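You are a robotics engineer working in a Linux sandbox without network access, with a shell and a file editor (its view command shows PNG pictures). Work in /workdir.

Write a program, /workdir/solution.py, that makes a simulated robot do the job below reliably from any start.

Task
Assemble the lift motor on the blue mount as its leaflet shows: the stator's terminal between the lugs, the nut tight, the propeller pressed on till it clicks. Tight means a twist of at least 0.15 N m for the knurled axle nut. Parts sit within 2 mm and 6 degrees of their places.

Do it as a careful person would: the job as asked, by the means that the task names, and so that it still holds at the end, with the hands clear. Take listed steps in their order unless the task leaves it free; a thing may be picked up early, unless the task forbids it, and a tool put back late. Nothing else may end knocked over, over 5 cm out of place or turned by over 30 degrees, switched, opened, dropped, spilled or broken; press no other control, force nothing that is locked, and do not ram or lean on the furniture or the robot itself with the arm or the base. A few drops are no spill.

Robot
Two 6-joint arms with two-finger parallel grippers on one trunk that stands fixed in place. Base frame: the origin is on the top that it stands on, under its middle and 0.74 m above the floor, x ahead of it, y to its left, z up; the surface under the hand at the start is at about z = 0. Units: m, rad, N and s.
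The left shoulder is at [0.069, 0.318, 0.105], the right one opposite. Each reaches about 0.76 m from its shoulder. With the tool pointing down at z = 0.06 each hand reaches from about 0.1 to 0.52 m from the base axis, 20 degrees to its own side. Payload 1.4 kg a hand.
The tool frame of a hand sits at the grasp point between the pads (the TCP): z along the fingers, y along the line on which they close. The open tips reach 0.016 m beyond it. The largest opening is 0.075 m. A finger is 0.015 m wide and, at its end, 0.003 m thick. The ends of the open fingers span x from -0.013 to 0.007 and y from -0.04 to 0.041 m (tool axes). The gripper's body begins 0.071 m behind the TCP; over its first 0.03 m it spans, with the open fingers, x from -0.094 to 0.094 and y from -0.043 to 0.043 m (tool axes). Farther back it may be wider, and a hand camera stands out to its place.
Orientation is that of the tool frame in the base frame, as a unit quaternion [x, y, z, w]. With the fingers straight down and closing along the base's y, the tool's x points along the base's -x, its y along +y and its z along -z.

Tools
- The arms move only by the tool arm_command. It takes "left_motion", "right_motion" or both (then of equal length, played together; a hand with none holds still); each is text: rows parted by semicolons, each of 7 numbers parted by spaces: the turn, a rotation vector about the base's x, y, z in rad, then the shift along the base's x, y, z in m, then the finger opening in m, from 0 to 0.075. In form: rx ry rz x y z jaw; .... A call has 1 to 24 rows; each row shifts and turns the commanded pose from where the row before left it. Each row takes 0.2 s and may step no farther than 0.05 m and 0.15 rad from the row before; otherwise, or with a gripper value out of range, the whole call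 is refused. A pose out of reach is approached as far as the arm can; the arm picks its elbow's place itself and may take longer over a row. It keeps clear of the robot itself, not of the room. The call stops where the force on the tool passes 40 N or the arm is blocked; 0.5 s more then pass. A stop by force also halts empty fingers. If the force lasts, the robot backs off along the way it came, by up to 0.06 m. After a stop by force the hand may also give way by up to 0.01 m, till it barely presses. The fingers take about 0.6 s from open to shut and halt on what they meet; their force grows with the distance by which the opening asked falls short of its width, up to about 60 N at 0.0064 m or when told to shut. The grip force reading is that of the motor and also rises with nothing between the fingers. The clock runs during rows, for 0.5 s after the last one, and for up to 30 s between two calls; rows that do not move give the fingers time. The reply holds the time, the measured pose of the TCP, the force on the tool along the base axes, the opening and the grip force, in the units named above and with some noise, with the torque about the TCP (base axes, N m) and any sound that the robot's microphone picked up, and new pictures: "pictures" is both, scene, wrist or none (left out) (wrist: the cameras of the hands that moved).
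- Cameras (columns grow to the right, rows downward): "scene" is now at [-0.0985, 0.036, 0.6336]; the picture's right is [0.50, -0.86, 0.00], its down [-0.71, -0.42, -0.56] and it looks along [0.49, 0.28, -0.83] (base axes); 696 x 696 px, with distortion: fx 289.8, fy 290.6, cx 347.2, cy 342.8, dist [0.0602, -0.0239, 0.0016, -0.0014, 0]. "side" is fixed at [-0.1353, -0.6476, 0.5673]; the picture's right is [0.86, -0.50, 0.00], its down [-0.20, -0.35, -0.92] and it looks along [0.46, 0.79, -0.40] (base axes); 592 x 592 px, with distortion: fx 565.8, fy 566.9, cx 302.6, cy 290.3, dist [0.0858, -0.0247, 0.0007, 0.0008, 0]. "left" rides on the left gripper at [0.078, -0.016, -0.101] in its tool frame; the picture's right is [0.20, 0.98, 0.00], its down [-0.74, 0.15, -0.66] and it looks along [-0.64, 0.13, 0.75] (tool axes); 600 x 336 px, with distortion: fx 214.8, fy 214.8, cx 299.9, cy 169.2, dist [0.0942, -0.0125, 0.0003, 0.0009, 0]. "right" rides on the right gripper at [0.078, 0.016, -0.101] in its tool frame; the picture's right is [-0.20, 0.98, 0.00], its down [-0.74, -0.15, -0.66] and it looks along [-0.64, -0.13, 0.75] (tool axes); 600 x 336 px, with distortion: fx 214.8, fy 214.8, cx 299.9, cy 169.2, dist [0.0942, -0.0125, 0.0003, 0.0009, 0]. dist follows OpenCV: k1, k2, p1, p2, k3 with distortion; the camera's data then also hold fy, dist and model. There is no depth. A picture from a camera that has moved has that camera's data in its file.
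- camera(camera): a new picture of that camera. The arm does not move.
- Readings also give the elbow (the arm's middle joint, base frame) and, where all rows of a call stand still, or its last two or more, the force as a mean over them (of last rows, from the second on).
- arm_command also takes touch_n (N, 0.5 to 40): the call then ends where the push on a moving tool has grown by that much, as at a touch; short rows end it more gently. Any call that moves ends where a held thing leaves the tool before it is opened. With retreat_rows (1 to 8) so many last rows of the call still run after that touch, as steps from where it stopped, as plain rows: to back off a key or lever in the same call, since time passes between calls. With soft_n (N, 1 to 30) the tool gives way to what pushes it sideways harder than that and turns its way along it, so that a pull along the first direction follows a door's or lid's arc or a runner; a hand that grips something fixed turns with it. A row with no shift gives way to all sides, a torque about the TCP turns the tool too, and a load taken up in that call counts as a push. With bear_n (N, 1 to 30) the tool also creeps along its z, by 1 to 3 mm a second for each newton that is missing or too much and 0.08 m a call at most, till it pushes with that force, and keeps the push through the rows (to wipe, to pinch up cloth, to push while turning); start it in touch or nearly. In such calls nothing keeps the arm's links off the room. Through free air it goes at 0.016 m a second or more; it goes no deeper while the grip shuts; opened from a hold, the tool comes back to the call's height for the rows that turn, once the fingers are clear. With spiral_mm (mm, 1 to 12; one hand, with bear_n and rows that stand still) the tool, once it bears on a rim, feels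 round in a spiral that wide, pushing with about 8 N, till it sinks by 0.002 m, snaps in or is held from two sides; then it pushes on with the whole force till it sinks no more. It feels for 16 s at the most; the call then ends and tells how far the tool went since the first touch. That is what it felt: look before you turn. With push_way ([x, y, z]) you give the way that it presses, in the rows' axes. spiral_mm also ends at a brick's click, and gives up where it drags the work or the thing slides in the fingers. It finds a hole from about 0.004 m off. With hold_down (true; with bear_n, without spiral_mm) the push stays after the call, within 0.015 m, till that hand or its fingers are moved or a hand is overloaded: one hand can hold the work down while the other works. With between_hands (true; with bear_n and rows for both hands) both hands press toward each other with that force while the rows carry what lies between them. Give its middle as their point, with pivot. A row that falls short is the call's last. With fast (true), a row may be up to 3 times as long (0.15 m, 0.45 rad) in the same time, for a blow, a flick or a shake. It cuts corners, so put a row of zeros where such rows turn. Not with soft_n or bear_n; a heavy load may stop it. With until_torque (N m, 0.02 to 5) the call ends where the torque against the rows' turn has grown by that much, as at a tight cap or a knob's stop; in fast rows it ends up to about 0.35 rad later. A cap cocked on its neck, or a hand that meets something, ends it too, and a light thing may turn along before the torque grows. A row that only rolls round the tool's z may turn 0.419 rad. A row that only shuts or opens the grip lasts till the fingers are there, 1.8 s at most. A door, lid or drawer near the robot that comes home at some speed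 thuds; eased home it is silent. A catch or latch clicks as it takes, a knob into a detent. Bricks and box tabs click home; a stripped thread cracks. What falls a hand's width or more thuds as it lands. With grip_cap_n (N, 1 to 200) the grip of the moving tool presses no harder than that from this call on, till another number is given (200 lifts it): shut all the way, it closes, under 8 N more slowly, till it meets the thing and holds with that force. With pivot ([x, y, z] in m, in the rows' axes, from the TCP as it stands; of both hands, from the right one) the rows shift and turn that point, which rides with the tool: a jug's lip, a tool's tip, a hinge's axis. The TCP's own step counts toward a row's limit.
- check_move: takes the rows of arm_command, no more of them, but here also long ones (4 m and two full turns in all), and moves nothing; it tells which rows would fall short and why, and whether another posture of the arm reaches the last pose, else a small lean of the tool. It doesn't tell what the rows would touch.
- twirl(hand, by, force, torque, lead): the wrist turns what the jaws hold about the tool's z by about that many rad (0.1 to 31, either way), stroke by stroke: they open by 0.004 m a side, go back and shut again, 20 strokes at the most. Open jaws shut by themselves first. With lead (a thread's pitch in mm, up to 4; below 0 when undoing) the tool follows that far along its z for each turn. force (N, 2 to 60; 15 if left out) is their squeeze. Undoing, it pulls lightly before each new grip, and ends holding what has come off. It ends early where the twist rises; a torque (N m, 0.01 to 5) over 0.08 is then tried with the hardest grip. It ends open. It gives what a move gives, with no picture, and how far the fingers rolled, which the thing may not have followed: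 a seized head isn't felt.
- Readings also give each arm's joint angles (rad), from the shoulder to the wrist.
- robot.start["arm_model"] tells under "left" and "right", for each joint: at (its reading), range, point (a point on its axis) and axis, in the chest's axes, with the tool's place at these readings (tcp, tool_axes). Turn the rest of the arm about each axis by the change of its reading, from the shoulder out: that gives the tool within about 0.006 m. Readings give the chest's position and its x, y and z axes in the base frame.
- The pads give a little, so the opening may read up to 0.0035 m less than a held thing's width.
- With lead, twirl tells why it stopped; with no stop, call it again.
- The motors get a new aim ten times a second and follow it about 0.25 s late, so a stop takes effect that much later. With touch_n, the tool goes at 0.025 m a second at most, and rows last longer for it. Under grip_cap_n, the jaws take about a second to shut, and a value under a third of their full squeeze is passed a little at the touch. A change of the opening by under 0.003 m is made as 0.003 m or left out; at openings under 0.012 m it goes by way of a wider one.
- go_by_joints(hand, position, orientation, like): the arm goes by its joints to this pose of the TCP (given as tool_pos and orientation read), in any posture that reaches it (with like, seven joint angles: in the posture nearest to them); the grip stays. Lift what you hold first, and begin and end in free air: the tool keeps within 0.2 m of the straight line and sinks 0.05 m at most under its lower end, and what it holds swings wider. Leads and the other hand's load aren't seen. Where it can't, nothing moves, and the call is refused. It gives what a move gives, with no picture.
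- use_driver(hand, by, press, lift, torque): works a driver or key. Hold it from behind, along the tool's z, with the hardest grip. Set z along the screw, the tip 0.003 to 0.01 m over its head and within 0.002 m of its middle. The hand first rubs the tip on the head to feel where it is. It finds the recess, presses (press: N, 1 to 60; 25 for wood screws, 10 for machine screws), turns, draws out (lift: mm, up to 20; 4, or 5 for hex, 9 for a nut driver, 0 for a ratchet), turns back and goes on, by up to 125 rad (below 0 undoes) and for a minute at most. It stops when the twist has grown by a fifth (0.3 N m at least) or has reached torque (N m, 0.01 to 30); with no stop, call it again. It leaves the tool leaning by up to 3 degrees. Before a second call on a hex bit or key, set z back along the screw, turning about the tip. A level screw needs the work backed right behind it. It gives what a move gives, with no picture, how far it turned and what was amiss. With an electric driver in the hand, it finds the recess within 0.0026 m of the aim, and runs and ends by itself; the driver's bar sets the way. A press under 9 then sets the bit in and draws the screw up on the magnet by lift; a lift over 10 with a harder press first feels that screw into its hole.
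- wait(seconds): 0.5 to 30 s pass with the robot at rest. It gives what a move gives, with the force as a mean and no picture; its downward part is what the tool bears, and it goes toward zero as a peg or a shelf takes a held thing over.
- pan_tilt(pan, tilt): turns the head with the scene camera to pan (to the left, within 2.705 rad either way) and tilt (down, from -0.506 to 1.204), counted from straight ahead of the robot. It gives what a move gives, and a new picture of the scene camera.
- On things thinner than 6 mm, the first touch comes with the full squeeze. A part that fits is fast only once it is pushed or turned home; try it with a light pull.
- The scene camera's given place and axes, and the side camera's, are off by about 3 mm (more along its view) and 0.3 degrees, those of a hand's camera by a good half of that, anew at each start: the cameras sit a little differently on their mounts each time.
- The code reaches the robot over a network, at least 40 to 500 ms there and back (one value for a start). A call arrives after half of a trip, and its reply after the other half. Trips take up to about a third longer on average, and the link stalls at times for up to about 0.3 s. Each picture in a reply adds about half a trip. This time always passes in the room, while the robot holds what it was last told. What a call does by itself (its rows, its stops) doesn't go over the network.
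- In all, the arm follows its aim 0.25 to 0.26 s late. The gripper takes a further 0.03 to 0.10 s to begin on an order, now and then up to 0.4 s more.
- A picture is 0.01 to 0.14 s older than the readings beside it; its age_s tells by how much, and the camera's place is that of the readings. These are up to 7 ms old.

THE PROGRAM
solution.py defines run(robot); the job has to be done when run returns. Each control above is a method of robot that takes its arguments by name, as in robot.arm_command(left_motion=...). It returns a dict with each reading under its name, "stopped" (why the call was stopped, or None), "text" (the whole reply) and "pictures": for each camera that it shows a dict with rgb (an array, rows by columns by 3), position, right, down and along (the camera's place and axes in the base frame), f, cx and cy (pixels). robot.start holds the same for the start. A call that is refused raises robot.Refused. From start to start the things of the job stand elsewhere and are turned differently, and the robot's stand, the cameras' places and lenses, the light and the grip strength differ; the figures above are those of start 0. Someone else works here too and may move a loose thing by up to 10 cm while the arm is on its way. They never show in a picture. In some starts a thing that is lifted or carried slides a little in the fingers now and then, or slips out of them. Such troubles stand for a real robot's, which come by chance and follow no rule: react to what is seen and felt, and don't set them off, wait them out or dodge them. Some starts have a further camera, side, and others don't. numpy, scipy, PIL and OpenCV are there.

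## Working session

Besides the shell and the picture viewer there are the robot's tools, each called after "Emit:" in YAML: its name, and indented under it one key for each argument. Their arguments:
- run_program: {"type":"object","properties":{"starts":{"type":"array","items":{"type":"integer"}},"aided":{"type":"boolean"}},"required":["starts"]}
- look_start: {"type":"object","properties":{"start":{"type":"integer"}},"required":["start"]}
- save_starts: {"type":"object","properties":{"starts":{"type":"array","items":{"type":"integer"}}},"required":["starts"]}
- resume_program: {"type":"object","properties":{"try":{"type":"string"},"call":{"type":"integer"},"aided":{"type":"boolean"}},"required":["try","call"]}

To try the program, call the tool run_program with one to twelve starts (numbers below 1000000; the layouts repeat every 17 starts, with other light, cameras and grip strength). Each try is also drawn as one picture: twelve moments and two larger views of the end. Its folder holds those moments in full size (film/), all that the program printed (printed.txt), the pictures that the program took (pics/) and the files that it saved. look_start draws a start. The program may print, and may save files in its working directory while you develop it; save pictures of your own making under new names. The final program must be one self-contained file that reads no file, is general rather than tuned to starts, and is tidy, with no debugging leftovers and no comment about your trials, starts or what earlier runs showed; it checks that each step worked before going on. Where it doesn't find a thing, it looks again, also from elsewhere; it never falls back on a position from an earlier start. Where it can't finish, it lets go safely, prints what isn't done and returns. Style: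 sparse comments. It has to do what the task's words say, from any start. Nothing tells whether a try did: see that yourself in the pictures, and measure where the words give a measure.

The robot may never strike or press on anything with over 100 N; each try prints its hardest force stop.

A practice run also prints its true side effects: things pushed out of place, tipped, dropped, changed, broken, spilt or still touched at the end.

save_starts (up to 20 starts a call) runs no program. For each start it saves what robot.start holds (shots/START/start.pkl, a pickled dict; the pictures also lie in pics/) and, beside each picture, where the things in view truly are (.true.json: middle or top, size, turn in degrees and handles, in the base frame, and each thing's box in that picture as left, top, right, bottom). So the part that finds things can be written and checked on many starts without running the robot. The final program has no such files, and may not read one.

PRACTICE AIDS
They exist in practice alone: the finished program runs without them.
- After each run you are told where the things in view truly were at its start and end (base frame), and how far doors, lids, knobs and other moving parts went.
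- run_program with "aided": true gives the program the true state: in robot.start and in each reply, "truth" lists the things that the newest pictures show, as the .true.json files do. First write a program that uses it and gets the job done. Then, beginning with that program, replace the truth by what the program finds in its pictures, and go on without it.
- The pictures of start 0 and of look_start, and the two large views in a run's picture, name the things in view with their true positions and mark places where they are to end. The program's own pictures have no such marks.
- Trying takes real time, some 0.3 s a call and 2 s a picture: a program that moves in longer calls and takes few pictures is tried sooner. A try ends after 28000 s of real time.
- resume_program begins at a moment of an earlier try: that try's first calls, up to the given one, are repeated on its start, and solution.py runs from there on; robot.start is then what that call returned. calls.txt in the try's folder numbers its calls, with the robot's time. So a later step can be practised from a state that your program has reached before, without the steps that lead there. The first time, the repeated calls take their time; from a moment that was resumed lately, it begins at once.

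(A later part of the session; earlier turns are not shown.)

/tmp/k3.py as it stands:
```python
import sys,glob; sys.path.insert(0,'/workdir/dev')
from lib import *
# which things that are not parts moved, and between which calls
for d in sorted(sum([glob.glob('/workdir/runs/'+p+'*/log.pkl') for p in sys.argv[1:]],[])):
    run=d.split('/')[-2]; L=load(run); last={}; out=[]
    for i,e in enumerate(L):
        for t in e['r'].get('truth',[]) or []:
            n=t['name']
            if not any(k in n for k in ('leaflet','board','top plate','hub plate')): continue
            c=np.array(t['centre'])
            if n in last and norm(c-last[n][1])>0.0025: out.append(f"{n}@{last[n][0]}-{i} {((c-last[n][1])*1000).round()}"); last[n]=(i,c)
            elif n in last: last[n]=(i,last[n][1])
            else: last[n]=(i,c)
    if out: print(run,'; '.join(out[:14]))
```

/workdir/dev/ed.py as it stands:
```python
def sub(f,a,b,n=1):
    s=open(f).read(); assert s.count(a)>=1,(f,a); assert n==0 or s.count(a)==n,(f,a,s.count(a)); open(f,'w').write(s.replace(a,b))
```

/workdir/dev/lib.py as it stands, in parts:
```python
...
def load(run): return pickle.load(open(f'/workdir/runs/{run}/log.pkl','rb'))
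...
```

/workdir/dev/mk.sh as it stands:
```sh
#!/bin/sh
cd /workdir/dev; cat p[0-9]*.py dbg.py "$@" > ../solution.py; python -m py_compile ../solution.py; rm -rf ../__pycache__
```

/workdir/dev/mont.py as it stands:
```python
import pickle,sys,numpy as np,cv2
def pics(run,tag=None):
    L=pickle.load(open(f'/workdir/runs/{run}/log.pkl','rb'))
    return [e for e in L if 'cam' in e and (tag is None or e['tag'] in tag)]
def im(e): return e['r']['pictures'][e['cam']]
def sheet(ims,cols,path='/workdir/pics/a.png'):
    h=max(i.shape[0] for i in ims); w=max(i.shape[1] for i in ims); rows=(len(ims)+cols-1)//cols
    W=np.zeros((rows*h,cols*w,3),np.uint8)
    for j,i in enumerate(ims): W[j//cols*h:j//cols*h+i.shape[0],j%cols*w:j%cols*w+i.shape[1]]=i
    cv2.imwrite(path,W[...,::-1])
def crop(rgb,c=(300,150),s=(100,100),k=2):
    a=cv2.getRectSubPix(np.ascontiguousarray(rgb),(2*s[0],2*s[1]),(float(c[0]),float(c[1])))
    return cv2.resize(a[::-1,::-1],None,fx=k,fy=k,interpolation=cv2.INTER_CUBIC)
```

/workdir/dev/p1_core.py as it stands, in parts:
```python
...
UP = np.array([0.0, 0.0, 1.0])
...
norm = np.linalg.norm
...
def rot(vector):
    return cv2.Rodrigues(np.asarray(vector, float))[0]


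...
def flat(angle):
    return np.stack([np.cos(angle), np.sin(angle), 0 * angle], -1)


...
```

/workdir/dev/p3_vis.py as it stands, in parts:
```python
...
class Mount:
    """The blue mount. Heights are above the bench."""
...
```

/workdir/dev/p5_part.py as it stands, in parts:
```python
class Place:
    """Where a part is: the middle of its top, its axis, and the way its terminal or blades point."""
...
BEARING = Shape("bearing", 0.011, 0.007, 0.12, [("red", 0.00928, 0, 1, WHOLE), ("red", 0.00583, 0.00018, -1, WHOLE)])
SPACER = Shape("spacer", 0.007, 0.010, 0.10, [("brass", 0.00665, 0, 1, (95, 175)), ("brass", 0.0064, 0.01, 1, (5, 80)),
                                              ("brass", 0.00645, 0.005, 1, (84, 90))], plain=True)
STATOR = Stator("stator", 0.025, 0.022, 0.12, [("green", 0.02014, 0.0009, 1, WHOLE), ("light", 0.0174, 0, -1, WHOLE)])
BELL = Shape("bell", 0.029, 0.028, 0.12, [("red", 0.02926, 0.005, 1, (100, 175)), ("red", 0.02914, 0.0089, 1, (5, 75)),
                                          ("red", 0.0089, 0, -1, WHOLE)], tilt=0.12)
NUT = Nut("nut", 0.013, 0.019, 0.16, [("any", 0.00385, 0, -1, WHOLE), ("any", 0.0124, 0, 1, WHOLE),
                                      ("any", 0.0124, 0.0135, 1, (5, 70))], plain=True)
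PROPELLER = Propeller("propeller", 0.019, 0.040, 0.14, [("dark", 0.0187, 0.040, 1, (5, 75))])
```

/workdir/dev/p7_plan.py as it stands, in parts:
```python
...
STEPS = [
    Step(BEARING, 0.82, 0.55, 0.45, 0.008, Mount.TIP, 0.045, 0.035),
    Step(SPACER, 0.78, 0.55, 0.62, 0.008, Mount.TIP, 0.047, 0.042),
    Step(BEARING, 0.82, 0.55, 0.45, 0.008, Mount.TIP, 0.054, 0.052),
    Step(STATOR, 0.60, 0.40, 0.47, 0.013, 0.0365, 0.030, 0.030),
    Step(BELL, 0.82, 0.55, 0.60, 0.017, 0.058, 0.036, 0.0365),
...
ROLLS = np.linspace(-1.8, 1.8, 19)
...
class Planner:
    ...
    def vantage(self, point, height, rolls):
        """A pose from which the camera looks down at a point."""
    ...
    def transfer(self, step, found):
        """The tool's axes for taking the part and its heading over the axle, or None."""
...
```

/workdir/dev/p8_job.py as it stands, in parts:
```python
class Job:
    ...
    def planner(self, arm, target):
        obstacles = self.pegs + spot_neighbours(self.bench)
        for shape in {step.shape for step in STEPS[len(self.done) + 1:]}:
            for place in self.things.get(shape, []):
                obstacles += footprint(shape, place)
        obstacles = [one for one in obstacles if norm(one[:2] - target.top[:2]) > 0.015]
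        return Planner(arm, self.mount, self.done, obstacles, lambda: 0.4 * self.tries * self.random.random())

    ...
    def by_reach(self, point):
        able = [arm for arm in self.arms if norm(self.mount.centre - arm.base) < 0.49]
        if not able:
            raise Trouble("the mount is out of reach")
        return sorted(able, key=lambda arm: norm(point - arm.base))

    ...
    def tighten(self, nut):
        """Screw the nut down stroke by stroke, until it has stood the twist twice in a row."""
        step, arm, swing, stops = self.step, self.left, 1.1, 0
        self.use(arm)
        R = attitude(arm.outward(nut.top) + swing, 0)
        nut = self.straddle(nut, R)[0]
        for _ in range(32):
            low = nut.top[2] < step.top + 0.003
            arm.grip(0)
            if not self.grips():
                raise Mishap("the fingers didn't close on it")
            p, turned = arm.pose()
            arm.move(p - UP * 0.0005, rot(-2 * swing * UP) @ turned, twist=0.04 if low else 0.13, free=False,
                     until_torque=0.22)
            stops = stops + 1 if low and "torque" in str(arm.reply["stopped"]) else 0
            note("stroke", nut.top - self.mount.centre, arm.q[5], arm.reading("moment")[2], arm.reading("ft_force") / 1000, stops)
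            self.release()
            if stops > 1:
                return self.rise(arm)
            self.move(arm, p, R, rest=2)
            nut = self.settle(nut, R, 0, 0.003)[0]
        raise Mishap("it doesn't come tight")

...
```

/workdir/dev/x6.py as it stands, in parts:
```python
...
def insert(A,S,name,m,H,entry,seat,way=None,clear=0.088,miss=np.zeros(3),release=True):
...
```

```bash
cd /workdir/dev; cat > /tmp/mc.py <<'E'
import sys,glob,json; sys.path.insert(0,'/workdir/dev')
from lib import *
import lib
LAST=[]
def note(*a):
    if a[0]=='plan': LAST.append(a[1:])
lib.note=note
L=load('033_start112'); start=L[0]['r']
rnd=np.random.default_rng(int(sys.argv[1]))
class R: pass
R.start=start
def seg(p,a,b):
    t=np.clip((p-a)@(b-a)/((b-a)@(b-a)),0,1); return norm(p-a-t*(b-a))
stands=[(367,50)]*4+[(317,0),(367,0),(317,50),(367,100),(317,100),(317,300),(317,350),(267,250),(267,300),(267,350),(267,400),(317,250),(217,300),(367,300)]
n=0
while n<int(sys.argv[2]):
    m=np.r_[stands[rnd.integers(len(stands))],0]/1000
    tray=m+[rnd.uniform(-.11,.04),rnd.uniform(-.21,-.15),0]; ty=np.radians(rnd.uniform(-28,28))
    on=lambda x,y,z: tray+rot(UP*ty)@[x,y,z]
    P={BEARING:[Place(on(-.09,.045,.025)),Place(on(-.03,.045,.025))],SPACER:[Place(on(-.09,-.01,.028))],
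       STATOR:[Place(on(-.012+rnd.uniform(-.01,.02),-.025+rnd.uniform(-.01,.01),.030),UP,flat(rnd.uniform(0,6.28)))],NUT:[Place(on(rnd.uniform(.065,.095),rnd.uniform(-.035,0),.027))]}
    bell=m+[rnd.uniform(-.27,.145),rnd.uniform(-.27,.06),.028]
    prop=m+[rnd.uniform(-.13,.06),rnd.uniform(.07,.2),.04]; way=flat(rnd.uniform(0,3.14))
    a,b=(prop-way*.14)[:2],(prop+way*.14)[:2]
    if seg(m[:2],a,b)<0.055 or max(a[0],b[0])>m[0]+.19 or seg(bell[:2],a,b)<.05: continue
    if np.abs(bell-m)[:2].max()<0.063: continue
    if any(norm((bell-p.top)[:2])<0.034+s.radius+.01 for s in P for p in P[s]): continue
    if norm(bell[:2])<0.1: continue
    P[BELL]=[Place(bell)]; P[PROPELLER]=[Place(prop,UP,way)]
    j=Job(R); j.mount=Mount(m,0.0); j.things=P
    if any(not 0.15<min(norm(p.top[:2]-A.base[:2]) for A in j.arms)<0.48 for s in P for p in P[s]): continue
    if m[1]>0.2 and any(norm(p.top[:2]-j.left.base[:2])>0.42 for s in P for p in P[s]): continue
    n+=1; out=[]
    for k,step in enumerate(STEPS):
        j.done=STEPS[:k]; f=P[step.shape][k==2]; LAST.clear()
        for arm in j.by_reach(f.top):
            if j.planner(arm,f).transfer(step,f): break
        v=j.planner(j.by_reach(f.top)[0],f).vantage(f.top,j.stack_top+0.045,ROLLS[::2])
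        c=LAST[-1]
        if c[1]>4.5 or v is None or len(LAST)>1: out.append('%s%s rel(%d,%d) r%.2f %s cost %.1f pitch %.2f rolls %.1f %.1f'%(step.shape.name,' NOVIEW'*(v is None),*((f.top-m)[:2]*1000),norm(f.top[:2]-arm.base[:2]),'/'.join(l[0] for l in LAST),*c[1:]))
    print('mount',(m[:2]*1000).round(),' | '.join(out),flush=True)
E
sed -i 's/if norm(self.mount.centre - arm.base) < 0.49\]/if norm(self.mount.centre - arm.base) < 0.53]/' p8_job.py; (python /tmp/mc.py 1 40 > /tmp/mc1.txt 2>&1 &  python /tmp/mc.py 2 40 > /tmp/mc2.txt 2>&1; wait); cat /tmp/mc1.txt /tmp/mc2.txt | grep cost | sort | cut -c1-330; cat /tmp/mc?.txt | wc -l
```

```text
mount [217. 300.] propeller rel(24,84) r0.20 left cost 13.2 pitch 0.03 rolls 1.3 -0.5
mount [267. 250.] spacer rel(-184,-234) r0.28 left cost 4.9 pitch 0.15 rolls 0.0 0.0
80
```

```bash
cd /workdir/dev; cat > /tmp/e.py <<'E'
import sys; sys.path.insert(0,'/workdir/dev')
from ed import sub
sub('p8_job.py','step, arm, swing, stops = self.step, self.left, 1.1, 0','step, arm, swing, stops = self.step, self.by_reach(nut.top)[0], 1.1, 0')
E
python /tmp/e.py; cat > e17.py <<'E'
class Righty(Job):
    def by_reach(self, point):
        return super().by_reach(point - [0, 0.02, 0])
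Job = Righty
E
./mk.sh e17.py
```

```text
(no output)
```

Emit:
run_program:
  starts: [124,125,126,127,128,129,130,131,132,133,134,135]
  aided: true

```text
start 124: the program ran to its end; ended at 773 s after 395 calls; force stops 0; side effects: none; picture: runs/034_start124/film.png
truly, at the start (base frame, m): ball bearing middle [0.13, 0.178, 0.022], turned 75.0 degrees; ball bearing middle [0.188, 0.163, 0.022], turned 75.0 degrees; brass bearing spacer middle [0.116, 0.125, 0.023], turned 75.0 degrees; copper-wound stator middle [0.174, 0.083, 0.019], turned 160.0 degrees; rotor bell middle [0.322, 0.175, 0.019], turned 40.0 degrees; knurled axle nut middle [0.301, 0.056, 0.018], turned -24.0 degrees; spinner propeller middle [0.269, 0.403, 0.02], turned -119.0 degrees; lift motor leaflet middle [0.527, 0.217, 0.133], turned -91.0 degrees; quadcopter leaflet middle [0.546, -0.42, 0.133], turned -90.0 degrees; top plate middle [0.412, -0.12, 0.023], turned 0.0 degrees; quadcopter hub plate middle [0.275, -0.42, 0.024], turned -90.0 degrees; white motor arm middle [0.33, -0.12, 0.039], turned 90.0 degrees; arm board middle [0.297, -0.12, 0.009], turned -90.0 degrees; red motor arm middle [0.274, -0.12, 0.039], turned 90.0 degrees; white motor arm middle [0.218, -0.12, 0.039], turned 90.0 degrees; motor parts board middle [0.205, 0.111, 0.012], turned -105.0 degrees
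truly, at the end (base frame, m): ball bearing middle [0.267, 0.3, 0.038], turned 120.0 degrees; copper-wound stator middle [0.259, 0.3, 0.041], turned -90.0 degrees; rotor bell middle [0.266, 0.3, 0.051], turned 112.0 degrees; knurled axle nut middle [0.267, 0.3, 0.069], turned 22.0 degrees; spinner propeller middle [0.266, 0.3, 0.079], turned -89.0 degrees; quadcopter hub plate middle [0.275, -0.42, 0.024], turned -90.0 degrees; quadcopter leaflet middle [0.546, -0.42, 0.133], turned -90.0 degrees; arm board middle [0.297, -0.12, 0.009], turned -90.0 degrees; white motor arm middle [0.33, -0.12, 0.039], turned 90.0 degrees; flight controller middle [0.362, -0.665, 0.016], turned -90.0 degrees; red motor arm middle [0.274, -0.12, 0.039], turned 90.0 degrees; clip-in battery middle [0.422, -0.662, 0.021], turned -90.0 degrees; white motor arm middle [0.218, -0.12, 0.039], turned 90.0 degrees; top plate middle [0.412, -0.12, 0.023], turned 0.0 degrees; red motor arm middle [0.162, -0.12, 0.039], turned 90.0 degrees; orange push-on propeller middle [0.307, -0.725, 0.022], turned 0.0 degrees
The lift motor is assembled.
calls 394 clock [768.6] []

start 125: the program ran to its end; ended at 817 s after 413 calls; force stops 0; side effects: none; picture: runs/034_start125/film.png
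truly, at the start (base frame, m): ball bearing middle [0.307, -0.091, 0.022], turned 84.0 degrees; ball bearing middle [0.367, -0.098, 0.022], turned 84.0 degrees; brass bearing spacer middle [0.302, -0.146, 0.023], turned 84.0 degrees; copper-wound stator middle [0.376, -0.176, 0.019], turned -96.0 degrees; rotor bell middle [0.263, -0.204, 0.02], turned 118.0 degrees; knurled axle nut middle [0.472, -0.199, 0.018], turned 84.0 degrees; spinner propeller middle [0.337, 0.224, 0.02], turned -55.0 degrees; red motor arm middle [0.374, -0.37, 0.039], turned 90.0 degrees; white motor arm middle [0.43, -0.37, 0.039], turned 90.0 degrees; white motor arm middle [0.318, -0.37, 0.039], turned 90.0 degrees; arm board middle [0.397, -0.37, 0.009], turned -90.0 degrees; top plate middle [0.512, -0.37, 0.023], turned 0.0 degrees; red motor arm middle [0.262, -0.37, 0.039], turned 90.0 degrees; motor parts board middle [0.392, -0.146, 0.012], turned -96.0 degrees; lift motor leaflet middle [0.643, 0.025, 0.133], turned -89.0 degrees; quadcopter hub plate middle [0.375, -0.67, 0.024], turned -90.0 degrees
truly, at the end (base frame, m): ball bearing middle [0.367, 0.05, 0.055], turned 92.0 degrees; ball bearing middle [0.367, 0.05, 0.038], turned 93.0 degrees; brass bearing spacer middle [0.367, 0.05, 0.047], turned 101.0 degrees; copper-wound stator middle [0.358, 0.05, 0.041], turned -90.0 degrees; rotor bell middle [0.367, 0.051, 0.051], turned 167.0 degrees; knurled axle nut middle [0.367, 0.05, 0.069], turned 136.0 degrees; spinner propeller middle [0.367, 0.051, 0.079], turned -92.0 degrees; white motor arm middle [0.318, -0.37, 0.039], turned 90.0 degrees; red motor arm middle [0.374, -0.37, 0.039], turned 90.0 degrees; red motor arm middle [0.262, -0.37, 0.039], turned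 90.0 degrees; white motor arm middle [0.43, -0.37, 0.039], turned 90.0 degrees; arm board middle [0.397, -0.37, 0.009], turned -90.0 degrees; top plate middle [0.512, -0.37, 0.023], turned 0.0 degrees; motor parts board middle [0.393, -0.146, 0.012], turned -96.0 degrees; quadcopter hub plate middle [0.375, -0.67, 0.024], turned -90.0 degrees; red signal plug middle [-0.088, 0.311, 0.007], turned 0.0 degrees
The lift motor is assembled.
calls 412 clock [810.9] []

start 126: the program ran to its end; ended at 723 s after 405 calls; force stops 0; side effects: none; picture: runs/034_start126/film.png
truly, at the start (base frame, m): ball bearing middle [0.192, 0.167, 0.022], turned 85.0 degrees; ball bearing middle [0.252, 0.162, 0.022], turned 85.0 degrees; brass bearing spacer middle [0.188, 0.112, 0.023], turned 85.0 degrees; copper-wound stator middle [0.263, 0.084, 0.019], turned -95.0 degrees; rotor bell middle [0.324, 0.237, 0.018], turned 147.0 degrees; knurled axle nut middle [0.375, 0.052, 0.018], turned 105.0 degrees; spinner propeller middle [0.225, 0.443, 0.02], turned -6.0 degrees; lift motor leaflet middle [0.565, 0.244, 0.133], turned -98.0 degrees; quadcopter hub plate middle [0.325, -0.42, 0.024], turned -90.0 degrees; white motor arm middle [0.38, -0.12, 0.039], turned 90.0 degrees; arm board middle [0.347, -0.12, 0.009], turned -90.0 degrees; top plate middle [0.462, -0.12, 0.023], turned 0.0 degrees; red motor arm middle [0.324, -0.12, 0.039], turned 90.0 degrees; quadcopter leaflet middle [0.596, -0.42, 0.133], turned -90.0 degrees; white motor arm middle [0.268, -0.12, 0.039], turned 90.0 degrees; motor parts board middle [0.278, 0.115, 0.012], turned -95.0 degrees
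truly, at the end (base frame, m): ball bearing middle [0.317, 0.3, 0.055], turned 90.0 degrees; ball bearing middle [0.317, 0.3, 0.038], turned 120.0 degrees; brass bearing spacer middle [0.317, 0.3, 0.047], turned 142.0 degrees; copper-wound stator middle [0.308, 0.3, 0.041], turned -90.0 degrees; rotor bell middle [0.316, 0.3, 0.051], turned -120.0 degrees; knurled axle nut middle [0.317, 0.3, 0.069], turned 167.0 degrees; spinner propeller middle [0.316, 0.3, 0.079], turned -93.0 degrees; quadcopter hub plate middle [0.325, -0.42, 0.024], turned -90.0 degrees; quadcopter leaflet middle [0.596, -0.42, 0.133], turned -90.0 degrees; arm board middle [0.347, -0.12, 0.009], turned -90.0 degrees; red motor arm middle [0.324, -0.12, 0.039], turned 90.0 degrees; white motor arm middle [0.268, -0.12, 0.039], turned 90.0 degrees; white motor arm middle [0.38, -0.12, 0.039], turned 90.0 degrees; red motor arm middle [0.212, -0.12, 0.039], turned 90.0 degrees; flight controller middle [0.412, -0.665, 0.016], turned -90.0 degrees; top plate middle [0.462, -0.12, 0.023], turned 0.0 degrees
The lift motor is assembled.
calls 404 clock [718.1] []

start 127: the program ran to its end; ended at 767 s after 438 calls; force stops 0; side effects: none; picture: runs/034_start127/film.png
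truly, at the start (base frame, m): ball bearing middle [0.301, -0.105, 0.022], turned 104.0 degrees; ball bearing middle [0.359, -0.091, 0.022], turned 104.0 degrees; brass bearing spacer middle [0.314, -0.159, 0.023], turned 104.0 degrees; copper-wound stator middle [0.394, -0.161, 0.019], turned -76.0 degrees; rotor bell middle [0.212, -0.003, 0.014], turned 10.0 degrees; knurled axle nut middle [0.492, -0.149, 0.018], turned 104.0 degrees; spinner propeller middle [0.319, 0.183, 0.02], turned 132.0 degrees; red motor arm middle [0.374, -0.37, 0.039], turned 90.0 degrees; white motor arm middle [0.43, -0.37, 0.039], turned 90.0 degrees; white motor arm middle [0.318, -0.37, 0.039], turned 90.0 degrees; arm board middle [0.397, -0.37, 0.009], turned -90.0 degrees; top plate middle [0.512, -0.37, 0.023], turned 0.0 degrees; red motor arm middle [0.262, -0.37, 0.039], turned 90.0 degrees; motor parts board middle [0.399, -0.127, 0.012], turned -76.0 degrees; lift motor leaflet middle [0.646, 0.05, 0.133], turned -90.0 degrees; quadcopter hub plate middle [0.375, -0.67, 0.024], turned -90.0 degrees
truly, at the end (base frame, m): ball bearing middle [0.367, 0.05, 0.055], turned 115.0 degrees; ball bearing middle [0.367, 0.05, 0.038], turned 120.0 degrees; brass bearing spacer middle [0.367, 0.05, 0.047], turned 120.0 degrees; copper-wound stator middle [0.359, 0.05, 0.041], turned -90.0 degrees; rotor bell middle [0.367, 0.051, 0.051], turned -5.0 degrees; knurled axle nut middle [0.367, 0.05, 0.069], turned 162.0 degrees; spinner propeller middle [0.367, 0.051, 0.079], turned 88.0 degrees; white motor arm middle [0.318, -0.37, 0.039], turned 90.0 degrees; red motor arm middle [0.374, -0.37, 0.039], turned 90.0 degrees; red motor arm middle [0.262, -0.37, 0.039], turned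 90.0 degrees; white motor arm middle [0.43, -0.37, 0.039], turned 90.0 degrees; arm board middle [0.397, -0.37, 0.009], turned -90.0 degrees; top plate middle [0.512, -0.37, 0.023], turned 0.0 degrees; quadcopter hub plate middle [0.375, -0.67, 0.024], turned -90.0 degrees; motor parts board middle [0.399, -0.127, 0.012], turned -76.0 degrees; red signal plug middle [-0.088, 0.311, 0.007], turned 0.0 degrees
The lift motor is assembled.
calls 437 clock [762.0] ["98 MISHAP it doesn't come to rest over the axle"]

start 128: the program ran to its end; ended at 567 s after 378 calls; force stops 0; side effects: none; picture: runs/034_start128/film.png
truly, at the start (base frame, m): ball bearing middle [0.123, 0.118, 0.022], turned 98.0 degrees; ball bearing middle [0.183, 0.126, 0.022], turned 98.0 degrees; brass bearing spacer middle [0.13, 0.064, 0.023], turned 98.0 degrees; copper-wound stator middle [0.21, 0.052, 0.019], turned -82.0 degrees; rotor bell middle [0.14, -0.012, 0.02], turned -81.0 degrees; knurled axle nut middle [0.308, 0.052, 0.018], turned 98.0 degrees; spinner propeller middle [0.282, 0.323, 0.021], turned -74.0 degrees; lift motor leaflet middle [0.544, 0.234, 0.133], turned -90.0 degrees; top plate middle [0.412, -0.17, 0.023], turned 0.0 degrees; white motor arm middle [0.33, -0.17, 0.039], turned 90.0 degrees; arm board middle [0.297, -0.17, 0.009], turned -90.0 degrees; red motor arm middle [0.274, -0.17, 0.039], turned 90.0 degrees; quadcopter leaflet middle [0.546, -0.47, 0.133], turned -90.0 degrees; white motor arm middle [0.218, -0.17, 0.039], turned 90.0 degrees; quadcopter hub plate middle [0.275, -0.47, 0.024], turned -90.0 degrees; red motor arm middle [0.162, -0.17, 0.039], turned 90.0 degrees
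truly, at the end (base frame, m): ball bearing middle [0.267, 0.25, 0.055], turned 152.0 degrees; ball bearing middle [0.267, 0.25, 0.038], turned 141.0 degrees; brass bearing spacer middle [0.267, 0.25, 0.047], turned 154.0 degrees; copper-wound stator middle [0.259, 0.25, 0.041], turned -90.0 degrees; rotor bell middle [0.266, 0.25, 0.051], turned -20.0 degrees; knurled axle nut middle [0.267, 0.25, 0.069], turned 137.0 degrees; spinner propeller middle [0.266, 0.25, 0.079], turned -89.0 degrees; quadcopter hub plate middle [0.275, -0.47, 0.024], turned -90.0 degrees; quadcopter leaflet middle [0.546, -0.47, 0.133], turned -90.0 degrees; white motor arm middle [0.33, -0.17, 0.039], turned 90.0 degrees; arm board middle [0.297, -0.17, 0.009], turned -90.0 degrees; red motor arm middle [0.274, -0.17, 0.039], turned 90.0 degrees; white motor arm middle [0.218, -0.17, 0.039], turned 90.0 degrees; top plate middle [0.412, -0.17, 0.023], turned 0.0 degrees; red motor arm middle [0.162, -0.17, 0.039], turned 90.0 degrees; flight controller middle [0.362, -0.715, 0.016], turned -90.0 degrees
The lift motor is assembled.
calls 376 clock [562.3] []

start 129: the program ran to its end; ended at 711 s after 380 calls; force stops 0; side effects: none; picture: runs/034_start129/film.png
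truly, at the start (base frame, m): ball bearing middle [0.314, -0.105, 0.022], turned 91.0 degrees; ball bearing middle [0.374, -0.105, 0.022], turned 91.0 degrees; brass bearing spacer middle [0.314, -0.16, 0.023], turned 91.0 degrees; copper-wound stator middle [0.392, -0.182, 0.019], turned -89.0 degrees; rotor bell middle [0.101, -0.023, 0.014], turned 128.0 degrees; knurled axle nut middle [0.483, -0.158, 0.018], turned 80.0 degrees; spinner propeller middle [0.367, 0.176, 0.02], turned -15.0 degrees; red motor arm middle [0.374, -0.37, 0.039], turned 90.0 degrees; white motor arm middle [0.43, -0.37, 0.039], turned 90.0 degrees; white motor arm middle [0.318, -0.37, 0.039], turned 90.0 degrees; arm board middle [0.397, -0.37, 0.009], turned -90.0 degrees; top plate middle [0.512, -0.37, 0.023], turned 0.0 degrees; red motor arm middle [0.262, -0.37, 0.039], turned 90.0 degrees; motor parts board middle [0.404, -0.15, 0.012], turned -89.0 degrees; lift motor leaflet middle [0.646, 0.05, 0.133], turned -90.0 degrees; quadcopter hub plate middle [0.375, -0.67, 0.024], turned -90.0 degrees
truly, at the end (base frame, m): ball bearing middle [0.367, 0.05, 0.055], turned 106.0 degrees; ball bearing middle [0.367, 0.05, 0.038], turned 107.0 degrees; brass bearing spacer middle [0.367, 0.05, 0.047], turned 110.0 degrees; copper-wound stator middle [0.359, 0.05, 0.041], turned -89.0 degrees; rotor bell middle [0.367, 0.051, 0.051], turned 16.0 degrees; knurled axle nut middle [0.367, 0.05, 0.069], turned 131.0 degrees; spinner propeller middle [0.367, 0.051, 0.079], turned -93.0 degrees; white motor arm middle [0.318, -0.37, 0.039], turned 90.0 degrees; red motor arm middle [0.374, -0.37, 0.039], turned 90.0 degrees; red motor arm middle [0.262, -0.37, 0.039], turned 90.0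 degrees; arm board middle [0.397, -0.37, 0.009], turned -90.0 degrees; white motor arm middle [0.43, -0.37, 0.039], turned 90.0 degrees; top plate middle [0.512, -0.37, 0.023], turned 0.0 degrees; motor parts board middle [0.404, -0.15, 0.012], turned -89.0 degrees; quadcopter hub plate middle [0.375, -0.67, 0.024], turned -90.0 degrees; red signal plug middle [-0.088, 0.311, 0.007], turned 0.0 degrees
The lift motor is assembled.
calls 379 clock [705.4] []

start 130: the program ran to its end; ended at 769 s after 395 calls; force stops 0; side effects: none; picture: runs/034_start130/film.png
truly, at the start (base frame, m): ball bearing middle [0.199, 0.206, 0.022], turned 95.0 degrees; ball bearing middle [0.259, 0.211, 0.022], turned 95.0 degrees; brass bearing spacer middle [0.204, 0.151, 0.023], turned 95.0 degrees; copper-wound stator middle [0.282, 0.136, 0.019], turned -85.0 degrees; rotor bell middle [0.185, 0.086, 0.021], turned -152.0 degrees; knurled axle nut middle [0.38, 0.154, 0.018], turned -167.0 degrees; spinner propeller middle [0.26, 0.468, 0.02], turned 131.0 degrees; lift motor leaflet middle [0.542, 0.33, 0.133], turned -92.0 degrees; quadcopter leaflet middle [0.546, -0.37, 0.133], turned -90.0 degrees; quadcopter hub plate middle [0.275, -0.37, 0.024], turned -90.0 degrees; motor parts board middle [0.293, 0.169, 0.012], turned -85.0 degrees; top plate middle [0.412, -0.07, 0.023], turned 0.0 degrees; white motor arm middle [0.33, -0.07, 0.039], turned 90.0 degrees; arm board middle [0.297, -0.07, 0.009], turned -90.0 degrees; red motor arm middle [0.274, -0.07, 0.039], turned 90.0 degrees; white motor arm middle [0.218, -0.07, 0.039], turned 90.0 degrees
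truly, at the end (base frame, m): ball bearing middle [0.267, 0.35, 0.055], turned -178.0 degrees; ball bearing middle [0.267, 0.35, 0.038], turned 132.0 degrees; brass bearing spacer middle [0.267, 0.35, 0.047], turned 171.0 degrees; copper-wound stator middle [0.259, 0.35, 0.041], turned -89.0 degrees; rotor bell middle [0.266, 0.35, 0.051], turned -179.0 degrees; knurled axle nut middle [0.267, 0.35, 0.069], turned -65.0 degrees; spinner propeller middle [0.266, 0.35, 0.079], turned 90.0 degrees; quadcopter hub plate middle [0.275, -0.37, 0.024], turned -90.0 degrees; quadcopter leaflet middle [0.546, -0.37, 0.133], turned -90.0 degrees; flight controller middle [0.362, -0.615, 0.016], turned -90.0 degrees; clip-in battery middle [0.422, -0.612, 0.021], turned -90.0 degrees; orange push-on propeller middle [0.307, -0.675, 0.022], turned 0.0 degrees; green push-on propeller middle [0.257, -0.675, 0.022], turned 0.0 degrees; gold thumb nut middle [0.362, -0.677, 0.019], turned 90.0 degrees; propeller board middle [0.297, -0.675, 0.014], turned -90.0 degrees; nose camera middle [0.427, -0.671, 0.023], turned -90.0 degrees
The lift motor is assembled.
calls 394 clock [765.7] []

start 131: the program ran to its end; ended at 622 s after 406 calls; force stops 0; side effects: none; picture: runs/034_start131/film.png
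truly, at the start (base frame, m): ball bearing middle [0.202, -0.022, 0.022], turned 66.0 degrees; ball bearing middle [0.257, -0.046, 0.022], turned 66.0 degrees; brass bearing spacer middle [0.18, -0.072, 0.023], turned 66.0 degrees; copper-wound stator middle [0.27, -0.152, 0.019], turned -171.0 degrees; rotor bell middle [0.386, -0.065, 0.021], turned 3.0 degrees; knurled axle nut middle [0.352, -0.159, 0.018], turned -110.0 degrees; spinner propeller middle [0.372, 0.173, 0.02], turned 160.0 degrees; red motor arm middle [0.374, -0.37, 0.039], turned 90.0 degrees; white motor arm middle [0.43, -0.37, 0.039], turned 90.0 degrees; white motor arm middle [0.318, -0.37, 0.039], turned 90.0 degrees; arm board middle [0.397, -0.37, 0.009], turned -90.0 degrees; top plate middle [0.512, -0.37, 0.023], turned 0.0 degrees; red motor arm middle [0.262, -0.37, 0.039], turned 90.0 degrees; motor parts board middle [0.266, -0.099, 0.012], turned -114.0 degrees; lift motor leaflet middle [0.63, -0.032, 0.133], turned -87.0 degrees; quadcopter hub plate middle [0.375, -0.67, 0.024], turned -90.0 degrees
truly, at the end (base frame, m): ball bearing middle [0.367, 0.05, 0.055], turned 50.0 degrees; ball bearing middle [0.367, 0.05, 0.038], turned 61.0 degrees; brass bearing spacer middle [0.367, 0.05, 0.047], turned 51.0 degrees; copper-wound stator middle [0.359, 0.05, 0.041], turned -90.0 degrees; rotor bell middle [0.367, 0.05, 0.051], turned 16.0 degrees; knurled axle nut middle [0.367, 0.05, 0.069], turned -86.0 degrees; spinner propeller middle [0.367, 0.05, 0.079], turned 87.0 degrees; white motor arm middle [0.318, -0.37, 0.039], turned 90.0 degrees; red motor arm middle [0.374, -0.37, 0.039], turned 90.0 degrees; red motor arm middle [0.262, -0.37, 0.039], turned 90.0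 degrees; white motor arm middle [0.43, -0.37, 0.039], turned 90.0 degrees; arm board middle [0.397, -0.37, 0.009], turned -90.0 degrees; top plate middle [0.512, -0.37, 0.023], turned 0.0 degrees; quadcopter hub plate middle [0.375, -0.67, 0.024], turned -90.0 degrees; motor parts board middle [0.266, -0.099, 0.012], turned -114.0 degrees; red signal plug middle [-0.088, 0.311, 0.007], turned 0.0 degrees
The lift motor is assembled.
calls 405 clock [617.2] []

start 132: the program ran to its end; ended at 691 s after 407 calls; force stops 0; side effects: none; picture: runs/034_start132/film.png
truly, at the start (base frame, m): ball bearing middle [0.273, -0.097, 0.022], turned 72.0 degrees; ball bearing middle [0.33, -0.115, 0.022], turned 72.0 degrees; brass bearing spacer middle [0.256, -0.15, 0.023], turned 72.0 degrees; copper-wound stator middle [0.354, -0.213, 0.019], turned 151.0 degrees; rotor bell middle [0.101, -0.148, 0.014], turned 122.0 degrees; knurled axle nut middle [0.412, -0.236, 0.018], turned 72.0 degrees; spinner propeller middle [0.263, 0.176, 0.02], turned 82.0 degrees; white motor arm middle [0.38, -0.42, 0.039], turned 90.0 degrees; red motor arm middle [0.324, -0.42, 0.039], turned 90.0 degrees; top plate middle [0.462, -0.42, 0.023], turned 0.0 degrees; motor parts board middle [0.345, -0.167, 0.012], turned -108.0 degrees; arm board middle [0.347, -0.42, 0.009], turned -90.0 degrees; white motor arm middle [0.268, -0.42, 0.039], turned 90.0 degrees; red motor arm middle [0.212, -0.42, 0.039], turned 90.0 degrees; lift motor leaflet middle [0.596, 0.0, 0.133], turned -90.0 degrees; quadcopter hub plate middle [0.325, -0.72, 0.024], turned -90.0 degrees
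truly, at the end (base frame, m): ball bearing middle [0.317, 0.0, 0.055], turned 80.0 degrees; ball bearing middle [0.317, 0.0, 0.038], turned 87.0 degrees; brass bearing spacer middle [0.317, 0.0, 0.047], turned 83.0 degrees; copper-wound stator middle [0.309, 0.0, 0.041], turned -90.0 degrees; rotor bell middle [0.317, 0.001, 0.051], turned 50.0 degrees; knurled axle nut middle [0.317, 0.0, 0.069], turned 42.0 degrees; spinner propeller middle [0.317, 0.001, 0.079], turned 88.0 degrees; red motor arm middle [0.324, -0.42, 0.039], turned 90.0 degrees; white motor arm middle [0.268, -0.42, 0.039], turned 90.0 degrees; white motor arm middle [0.38, -0.42, 0.039], turned 90.0 degrees; arm board middle [0.347, -0.42, 0.009], turned -90.0 degrees; red motor arm middle [0.212, -0.42, 0.039], turned 90.0 degrees; top plate middle [0.462, -0.42, 0.023], turned 0.0 degrees; motor parts board middle [0.345, -0.167, 0.012], turned -108.0 degrees; quadcopter hub plate middle [0.325, -0.72, 0.024], turned -90.0 degrees; quadcopter leaflet middle [0.596, -0.72, 0.133], turned -90.0 degrees
The lift motor is assembled.
calls 405 clock [685.0] []

start 133: the program ran to its end; ended at 688 s after 399 calls; force stops 0; side effects: none; picture: runs/034_start133/film.png
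truly, at the start (base frame, m): ball bearing middle [0.182, -0.076, 0.022], turned 92.0 degrees; ball bearing middle [0.242, -0.074, 0.022], turned 92.0 degrees; brass bearing spacer middle [0.184, -0.131, 0.023], turned 92.0 degrees; copper-wound stator middle [0.262, -0.15, 0.019], turned -88.0 degrees; rotor bell middle [0.509, -0.137, 0.014], turned -65.0 degrees; knurled axle nut middle [0.348, -0.116, 0.018], turned 61.0 degrees; spinner propeller middle [0.322, 0.2, 0.02], turned 120.0 degrees; red motor arm middle [0.374, -0.37, 0.039], turned 90.0 degrees; white motor arm middle [0.43, -0.37, 0.039], turned 90.0 degrees; white motor arm middle [0.318, -0.37, 0.039], turned 90.0 degrees; arm board middle [0.397, -0.37, 0.009], turned -90.0 degrees; top plate middle [0.512, -0.37, 0.023], turned 0.0 degrees; red motor arm middle [0.262, -0.37, 0.039], turned 90.0 degrees; motor parts board middle [0.273, -0.118, 0.012], turned -88.0 degrees; lift motor leaflet middle [0.647, 0.163, 0.133], turned -91.0 degrees; quadcopter hub plate middle [0.375, -0.67, 0.024], turned -90.0 degrees
truly, at the end (base frame, m): ball bearing middle [0.367, 0.05, 0.055], turned 78.0 degrees; ball bearing middle [0.367, 0.05, 0.038], turned 89.0 degrees; brass bearing spacer middle [0.367, 0.05, 0.047], turned 85.0 degrees; copper-wound stator middle [0.359, 0.05, 0.041], turned -91.0 degrees; rotor bell middle [0.367, 0.05, 0.051], turned -13.0 degrees; knurled axle nut middle [0.367, 0.05, 0.07], turned -34.0 degrees; spinner propeller middle [0.367, 0.05, 0.079], turned 89.0 degrees; white motor arm middle [0.318, -0.37, 0.039], turned 90.0 degrees; red motor arm middle [0.374, -0.37, 0.039], turned 90.0 degrees; red motor arm middle [0.262, -0.37, 0.039], turned 90.0 degrees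; white motor arm middle [0.43, -0.37, 0.039], turned 90.0 degrees; arm board middle [0.397, -0.37, 0.009], turned -90.0 degrees; top plate middle [0.512, -0.37, 0.023], turned 0.0 degrees; quadcopter hub plate middle [0.375, -0.67, 0.024], turned -90.0 degrees; motor parts board middle [0.273, -0.118, 0.012], turned -88.0 degrees; quadcopter leaflet middle [0.646, -0.67, 0.133], turned -90.0 degrees
The lift motor is assembled.
calls 398 clock [682.2] []

start 134: the program ran to its end; ended at 773 s after 451 calls; force stops 0; side effects: none; picture: runs/034_start134/film.png
truly, at the start (base frame, m): ball bearing middle [0.291, -0.095, 0.022], turned 95.0 degrees; ball bearing middle [0.351, -0.09, 0.022], turned 95.0 degrees; brass bearing spacer middle [0.296, -0.15, 0.023], turned 95.0 degrees; copper-wound stator middle [0.375, -0.165, 0.019], turned -85.0 degrees; rotor bell middle [0.115, -0.103, 0.014], turned -39.0 degrees; knurled axle nut middle [0.479, -0.149, 0.018], turned 161.0 degrees; spinner propeller middle [0.315, 0.205, 0.02], turned -110.0 degrees; red motor arm middle [0.374, -0.37, 0.039], turned 90.0 degrees; white motor arm middle [0.43, -0.37, 0.039], turned 90.0 degrees; white motor arm middle [0.318, -0.37, 0.039], turned 90.0 degrees; arm board middle [0.397, -0.37, 0.009], turned -90.0 degrees; top plate middle [0.512, -0.37, 0.023], turned 0.0 degrees; red motor arm middle [0.262, -0.37, 0.039], turned 90.0 degrees; motor parts board middle [0.385, -0.132, 0.012], turned -85.0 degrees; lift motor leaflet middle [0.637, 0.019, 0.133], turned -89.0 degrees; quadcopter hub plate middle [0.375, -0.67, 0.024], turned -90.0 degrees
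truly, at the end (base frame, m): ball bearing middle [0.367, 0.05, 0.055], turned 106.0 degrees; ball bearing middle [0.367, 0.05, 0.038], turned 113.0 degrees; brass bearing spacer middle [0.367, 0.05, 0.047], turned 116.0 degrees; copper-wound stator middle [0.359, 0.05, 0.041], turned -90.0 degrees; rotor bell middle [0.366, 0.05, 0.051], turned -99.0 degrees; knurled axle nut middle [0.367, 0.05, 0.069], turned 176.0 degrees; spinner propeller middle [0.366, 0.05, 0.079], turned -93.0 degrees; white motor arm middle [0.318, -0.37, 0.039], turned 90.0 degrees; red motor arm middle [0.374, -0.37, 0.039], turned 90.0 degrees; red motor arm middle [0.262, -0.37, 0.039], turned 90.0 degrees; white motor arm middle [0.43, -0.37, 0.039], turned 90.0 degrees; arm board middle [0.397, -0.37, 0.009], turned -90.0 degrees; top plate middle [0.512, -0.37, 0.023], turned 0.0 degrees; quadcopter hub plate middle [0.375, -0.67, 0.024], turned -90.0 degrees; motor parts board middle [0.385, -0.132, 0.012], turned -85.0 degrees; quadcopter leaflet middle [0.646, -0.67, 0.133], turned -90.0 degrees
The lift motor is assembled.
calls 449 clock [766.4] ["138 MISHAP it isn't where it was"]

start 135: the program ran to its end; ended at 769 s after 415 calls; force stops 0; side effects: none; picture: runs/034_start135/film.png
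truly, at the start (base frame, m): ball bearing middle [0.165, 0.244, 0.022], turned 85.0 degrees; ball bearing middle [0.225, 0.239, 0.022], turned 85.0 degrees; brass bearing spacer middle [0.161, 0.189, 0.023], turned 85.0 degrees; copper-wound stator middle [0.236, 0.161, 0.019], turned -95.0 degrees; rotor bell middle [0.338, 0.398, 0.018], turned -59.0 degrees; knurled axle nut middle [0.332, 0.14, 0.018], turned 85.0 degrees; spinner propeller middle [0.22, 0.511, 0.02], turned -98.0 degrees; quadcopter leaflet middle [0.546, -0.32, 0.133], turned -90.0 degrees; lift motor leaflet middle [0.539, 0.375, 0.133], turned -90.0 degrees; quadcopter hub plate middle [0.275, -0.32, 0.024], turned -90.0 degrees; motor parts board middle [0.251, 0.192, 0.012], turned -95.0 degrees; clip-in battery middle [0.422, -0.562, 0.021], turned -90.0 degrees; flight controller middle [0.362, -0.565, 0.016], turned -90.0 degrees; top plate middle [0.412, -0.02, 0.023], turned 0.0 degrees; white motor arm middle [0.33, -0.02, 0.039], turned 90.0 degrees; arm board middle [0.297, -0.02, 0.009], turned -90.0 degrees
truly, at the end (base frame, m): ball bearing middle [0.267, 0.4, 0.038], turned -129.0 degrees; ball bearing middle [0.267, 0.4, 0.055], turned 91.0 degrees; brass bearing spacer middle [0.267, 0.4, 0.047], turned -155.0 degrees; copper-wound stator middle [0.259, 0.4, 0.041], turned -90.0 degrees; rotor bell middle [0.267, 0.4, 0.051], turned -31.0 degrees; knurled axle nut middle [0.267, 0.4, 0.069], turned 122.0 degrees; spinner propeller middle [0.267, 0.4, 0.079], turned -89.0 degrees; quadcopter hub plate middle [0.275, -0.32, 0.024], turned -90.0 degrees; flight controller middle [0.362, -0.565, 0.016], turned -90.0 degrees; clip-in battery middle [0.422, -0.562,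 0.021], turned -90.0 degrees; quadcopter leaflet middle [0.546, -0.32, 0.133], turned -90.0 degrees; orange push-on propeller middle [0.307, -0.625, 0.022], turned 0.0 degrees; green push-on propeller middle [0.257, -0.625, 0.022], turned 0.0 degrees; gold thumb nut middle [0.362, -0.627, 0.019], turned 90.0 degrees; propeller board middle [0.297, -0.625, 0.014], turned -90.0 degrees; green push-on propeller middle [0.207, -0.625, 0.022], turned 0.0 degrees
The lift motor is assembled.
calls 414 clock [766.2] ['   ! 23 arm_command ["left hand out of reach, approached as far as the arm can: row 2 (row', '23 MISHAP something held up the left arm', "187 MISHAP it isn't where it was"]
```

```bash
cd /workdir; python /tmp/k3.py 034; grep -E "stroke|== nut|== prop" runs/034_start133/notes.txt | cut -c1-150; echo; grep -E "stroke" runs/033_start116/notes.txt | tail -5| cut -c1-150;  echo; grep -E "stroke" runs/034_start132/notes.txt | tail -5| cut -c1-150; echo; grep -E "axle" runs/034_start124/notes.txt | head -9 | cut -c1-120; echo; awk '$1>=12 && $1<=26 || $1=="!" && $2<30' runs/034_start135/notes.txt | cut -c1-400
```

```text
193 == nut 0
252 stroke [0.1 -0.1 86.2] -1.054 0.070 [3.5 -2.9 2.0] 0
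260 stroke [0.1 -0.0 86.0] -1.063 0.090 [2.8 -2.2 1.2] 0
266 stroke [0.1 -0.1 85.5] -1.065 0.050 [4.4 -5.1 2.8] 0
272 stroke [0.0 -0.0 85.0] -1.061 0.060 [4.4 -3.6 2.5] 0
278 stroke [0.1 -0.0 84.6] -1.051 0.050 [1.9 -1.3 1.5] 0
284 stroke [0.1 -0.0 84.3] -1.059 0.070 [4.8 -3.4 1.6] 0
292 stroke [0.1 -0.0 83.6] -1.065 0.050 [3.6 -4.0 1.9] 0
298 stroke [0.1 -0.0 83.1] -1.059 0.080 [4.5 -4.7 2.5] 0
304 stroke [0.1 -0.0 83.0] -1.054 0.040 [2.9 -3.2 1.1] 0
310 stroke [0.0 0.0 82.5] -1.059 0.070 [3.2 -4.2 2.4] 0
316 stroke [0.0 -0.0 82.0] -1.054 0.080 [3.6 -4.2 2.2] 0
324 stroke [0.0 -0.0 81.4] -1.061 0.050 [4.2 -4.1 1.3] 0
332 stroke [0.0 0.0 81.0] -1.058 0.040 [2.2 -4.0 1.8] 0
340 stroke [0.1 -0.0 80.8] -1.066 0.050 [2.8 -4.2 0.7] 0
350 stroke [0.0 0.0 80.9] -1.061 0.060 [4.6 -4.1 2.8] 0
356 stroke [0.0 0.0 79.9] 0.862 -0.060 [0.4 1.4 0.7] 1
362 stroke [0.1 -0.0 79.8] 0.750 -0.080 [-0.1 1.7 0.1] 2
365 == propeller 0

312 stroke [-0.0 0.0 80.9] -1.045 0.060 [2.9 -2.4 2.5] 0
320 stroke [0.1 -0.0 80.2] -1.045 0.080 [3.0 -4.1 2.3] 0
328 stroke [0.0 0.0 79.4] -1.044 0.080 [2.8 -4.0 1.8] 0
334 stroke [0.0 -0.1 80.2] 0.660 -0.040 [-0.4 0.3 0.7] 1
340 stroke [0.0 0.0 79.1] 0.593 -0.010 [0.8 -0.2 0.1] 2

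333 stroke [-0.1 0.0 80.4] 0.998 0.050 [5.2 3.5 0.5] 0
343 stroke [-0.0 -0.0 79.7] 0.995 0.100 [5.1 3.8 1.1] 0
353 stroke [-0.1 0.0 79.5] 0.979 0.220 [6.2 3.3 1.4] 0
361 stroke [-0.0 0.0 79.2] -0.737 0.010 [1.3 1.1 2.0] 1
367 stroke [-0.0 -0.0 79.0] -0.962 -0.110 [0.9 2.2 1.3] 2

43 axle 1.000 [0.0 -0.1 42.5] None T(267 300 z35-42 t0 y120.0)
43 axle 1.000 [-0.0 -0.1 42.7] None T(267 300 z35-42 t0 y120.0)
43 axle 0.176 [0.0 0.0 64.0] None T(267 300 z35-42 t0 y120.0)
83 axle 0.600 [0.0 -0.1 53.1] None T(267 300 z42-52 t0 y157.0)
83 axle 0.450 [-0.0 0.0 57.9] None T(267 300 z42-52 t0 y157.0)
83 axle 0.250 [-0.0 0.0 69.7] None T(267 300 z42-52 t0 y157.0)
114 axle 1.000 [0.0 -0.2 58.7] None T(267 300 z52-59 t0 y76.0)
114 axle 0.921 [-0.0 -0.2 59.0] None T(267 300 z52-59 t0 y76.0)
114 axle 0.075 [-0.0 -0.0 76.5] None T(267 300 z52-59 t0 y76.0)

16 cal left [146, 140, 87, 112] [1.3 1.1 1.9 49.4 -14.9 -13.8 -1.2 1.5 8.5 16.1 3.7 0.1] [0.6 0.6 0.7]
16 == bearing 0
19 inspect 0.801 0.846 [167.3 245.6 25.0] None T(165 244 z18-25 t0 y85.0)
19 plan left 0.565 0.030 1.200 0.000
22 measure 1.000 [167.1 244.7 23.7] [0.2 0.8] None T(165 244 z18-25 t0 y85.0)
22  miss [0.7 -1.0 -1.8]
   ! 23 arm_command ["left hand out of reach, approached as far as the arm can: row 2 (row 2: the arm would meet the robot's body; short by 0.005 m and 0.0 rad)"]
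23 MISHAP something held up the left arm
23 == bearing 1
```

```bash
cd /workdir; awk '$1>=78 && $1<=104' runs/034_start127/notes.txt | grep -v held | cut -c1-140; echo; awk '$1>=130 && $1<=146' runs/034_start134/notes.txt | cut -c1-140; echo; awk '$1>=180 && $1<=196' runs/034_start135/notes.txt | cut -c1-140
```

```text
79  foot 133 [-0.7 1.6 82.9] [7.0 6.4] T(365 50 z83-93 t1 y119.0)
81  foot 120 [-0.6 1.3 75.0] [-0.0 -1.5] T(365 50 z75-85 t0 y119.0)
83  foot 117 [-0.4 -1.3 75.0] [-3.1 10.3] T(366 48 z75-86 t1 y119.0)
85  foot 116 [1.3 0.7 75.2] [-10.8 2.3] T(367 50 z76-86 t1 y119.0)
87  foot 117 [1.3 0.7 75.2] [-10.8 1.8] T(367 50 z76-86 t1 y119.0)
89  foot 118 [-1.2 -2.4 75.1] [1.7 14.7] T(365 47 z75-86 t1 y119.0)
91  foot 117 [1.7 1.0 75.4] [-10.4 0.6] T(368 50 z76-86 t1 y118.0)
93  foot 122 [-0.5 -1.6 75.2] [-2.7 9.6] T(366 48 z75-86 t1 y118.0)
95  foot 120 [-0.2 -1.2 75.8] [-2.7 8.2] T(366 48 z76-86 t1 y118.0)
97  foot 119 [-0.3 -1.4 75.8] [-4.3 6.9] T(366 48 z76-87 t1 y118.0)
98 MISHAP it doesn't come to rest over the axle
98 == spacer 1
102  foot 135 [1.3 0.3 86.6] [-4.3 3.7] T(367 49 z87-97 t1 y119.0)
104  foot 121 [0.7 0.6 75.8] [0.5 6.6] T(367 50 z76-86 t1 y119.0)

131 inspect 0.653 0.981 [375.2 -165.2 25.2] [-996.0 -89.1 1.6] T(375 -165 z8-30 t0 y-85.0)
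131 plan right 0.647 0.150 0.209 -0.335
134 measure 0.849 [375.1 -163.5 26.0] [3.3 -0.3] [-995.6 -93.9 3.3] T(375 -165 z8-30 t0 y-85.0)
134  miss [1.8 2.9 3.9]
136 measure 0.811 [375.5 -163.8 26.2] [4.1 -0.7] [-995.9 -90.7 4.1] T(375 -165 z8-30 t0 y-85.0)
136  miss [1.1 0.3 0.3]
138 measure 0.047 [377.4 -156.1 28.5] [4.1 -0.5] [-982.1 -188.2 3.9] T(423 -125 z8-30 t0 y-72.0)
138 MISHAP it isn't where it was
138 == stator 1
142 inspect 0.766 0.896 [424.7 -122.3 22.3] [-951.7 -307.0 1.4] T(423 -125 z8-30 t0 y-72.0)
142 plan right 1.453 0.250 -0.141 -0.859
145 measure 0.896 [425.2 -122.8 26.2] [0.8 2.0] [-949.1 -315.0 1.4] T(423 -125 z8-30 t0 y-72.0)
145  miss [-0.6 0.1 5.7]

180 inspect 0.703 0.730 [334.7 140.0 27.0] None T(332 140 z8-27 t0 y85.0)
184 tri 3 [334.8 139.6 27.3]
184 plan left 0.311 0.030 -0.600 0.000
187 measure -0.102 [345.5 133.1 27.3] [-0.1 0.0] None T(308 227 z8-27 t0 y82.0)
187 MISHAP it isn't where it was
187 == nut 1
191 inspect 0.707 0.541 [309.5 227.2 27.8] None T(308 227 z8-27 t0 y82.0)
195 tri 2 [309.7 227.3 27.7]
195 plan left 0.254 0.030 0.400 0.400
```

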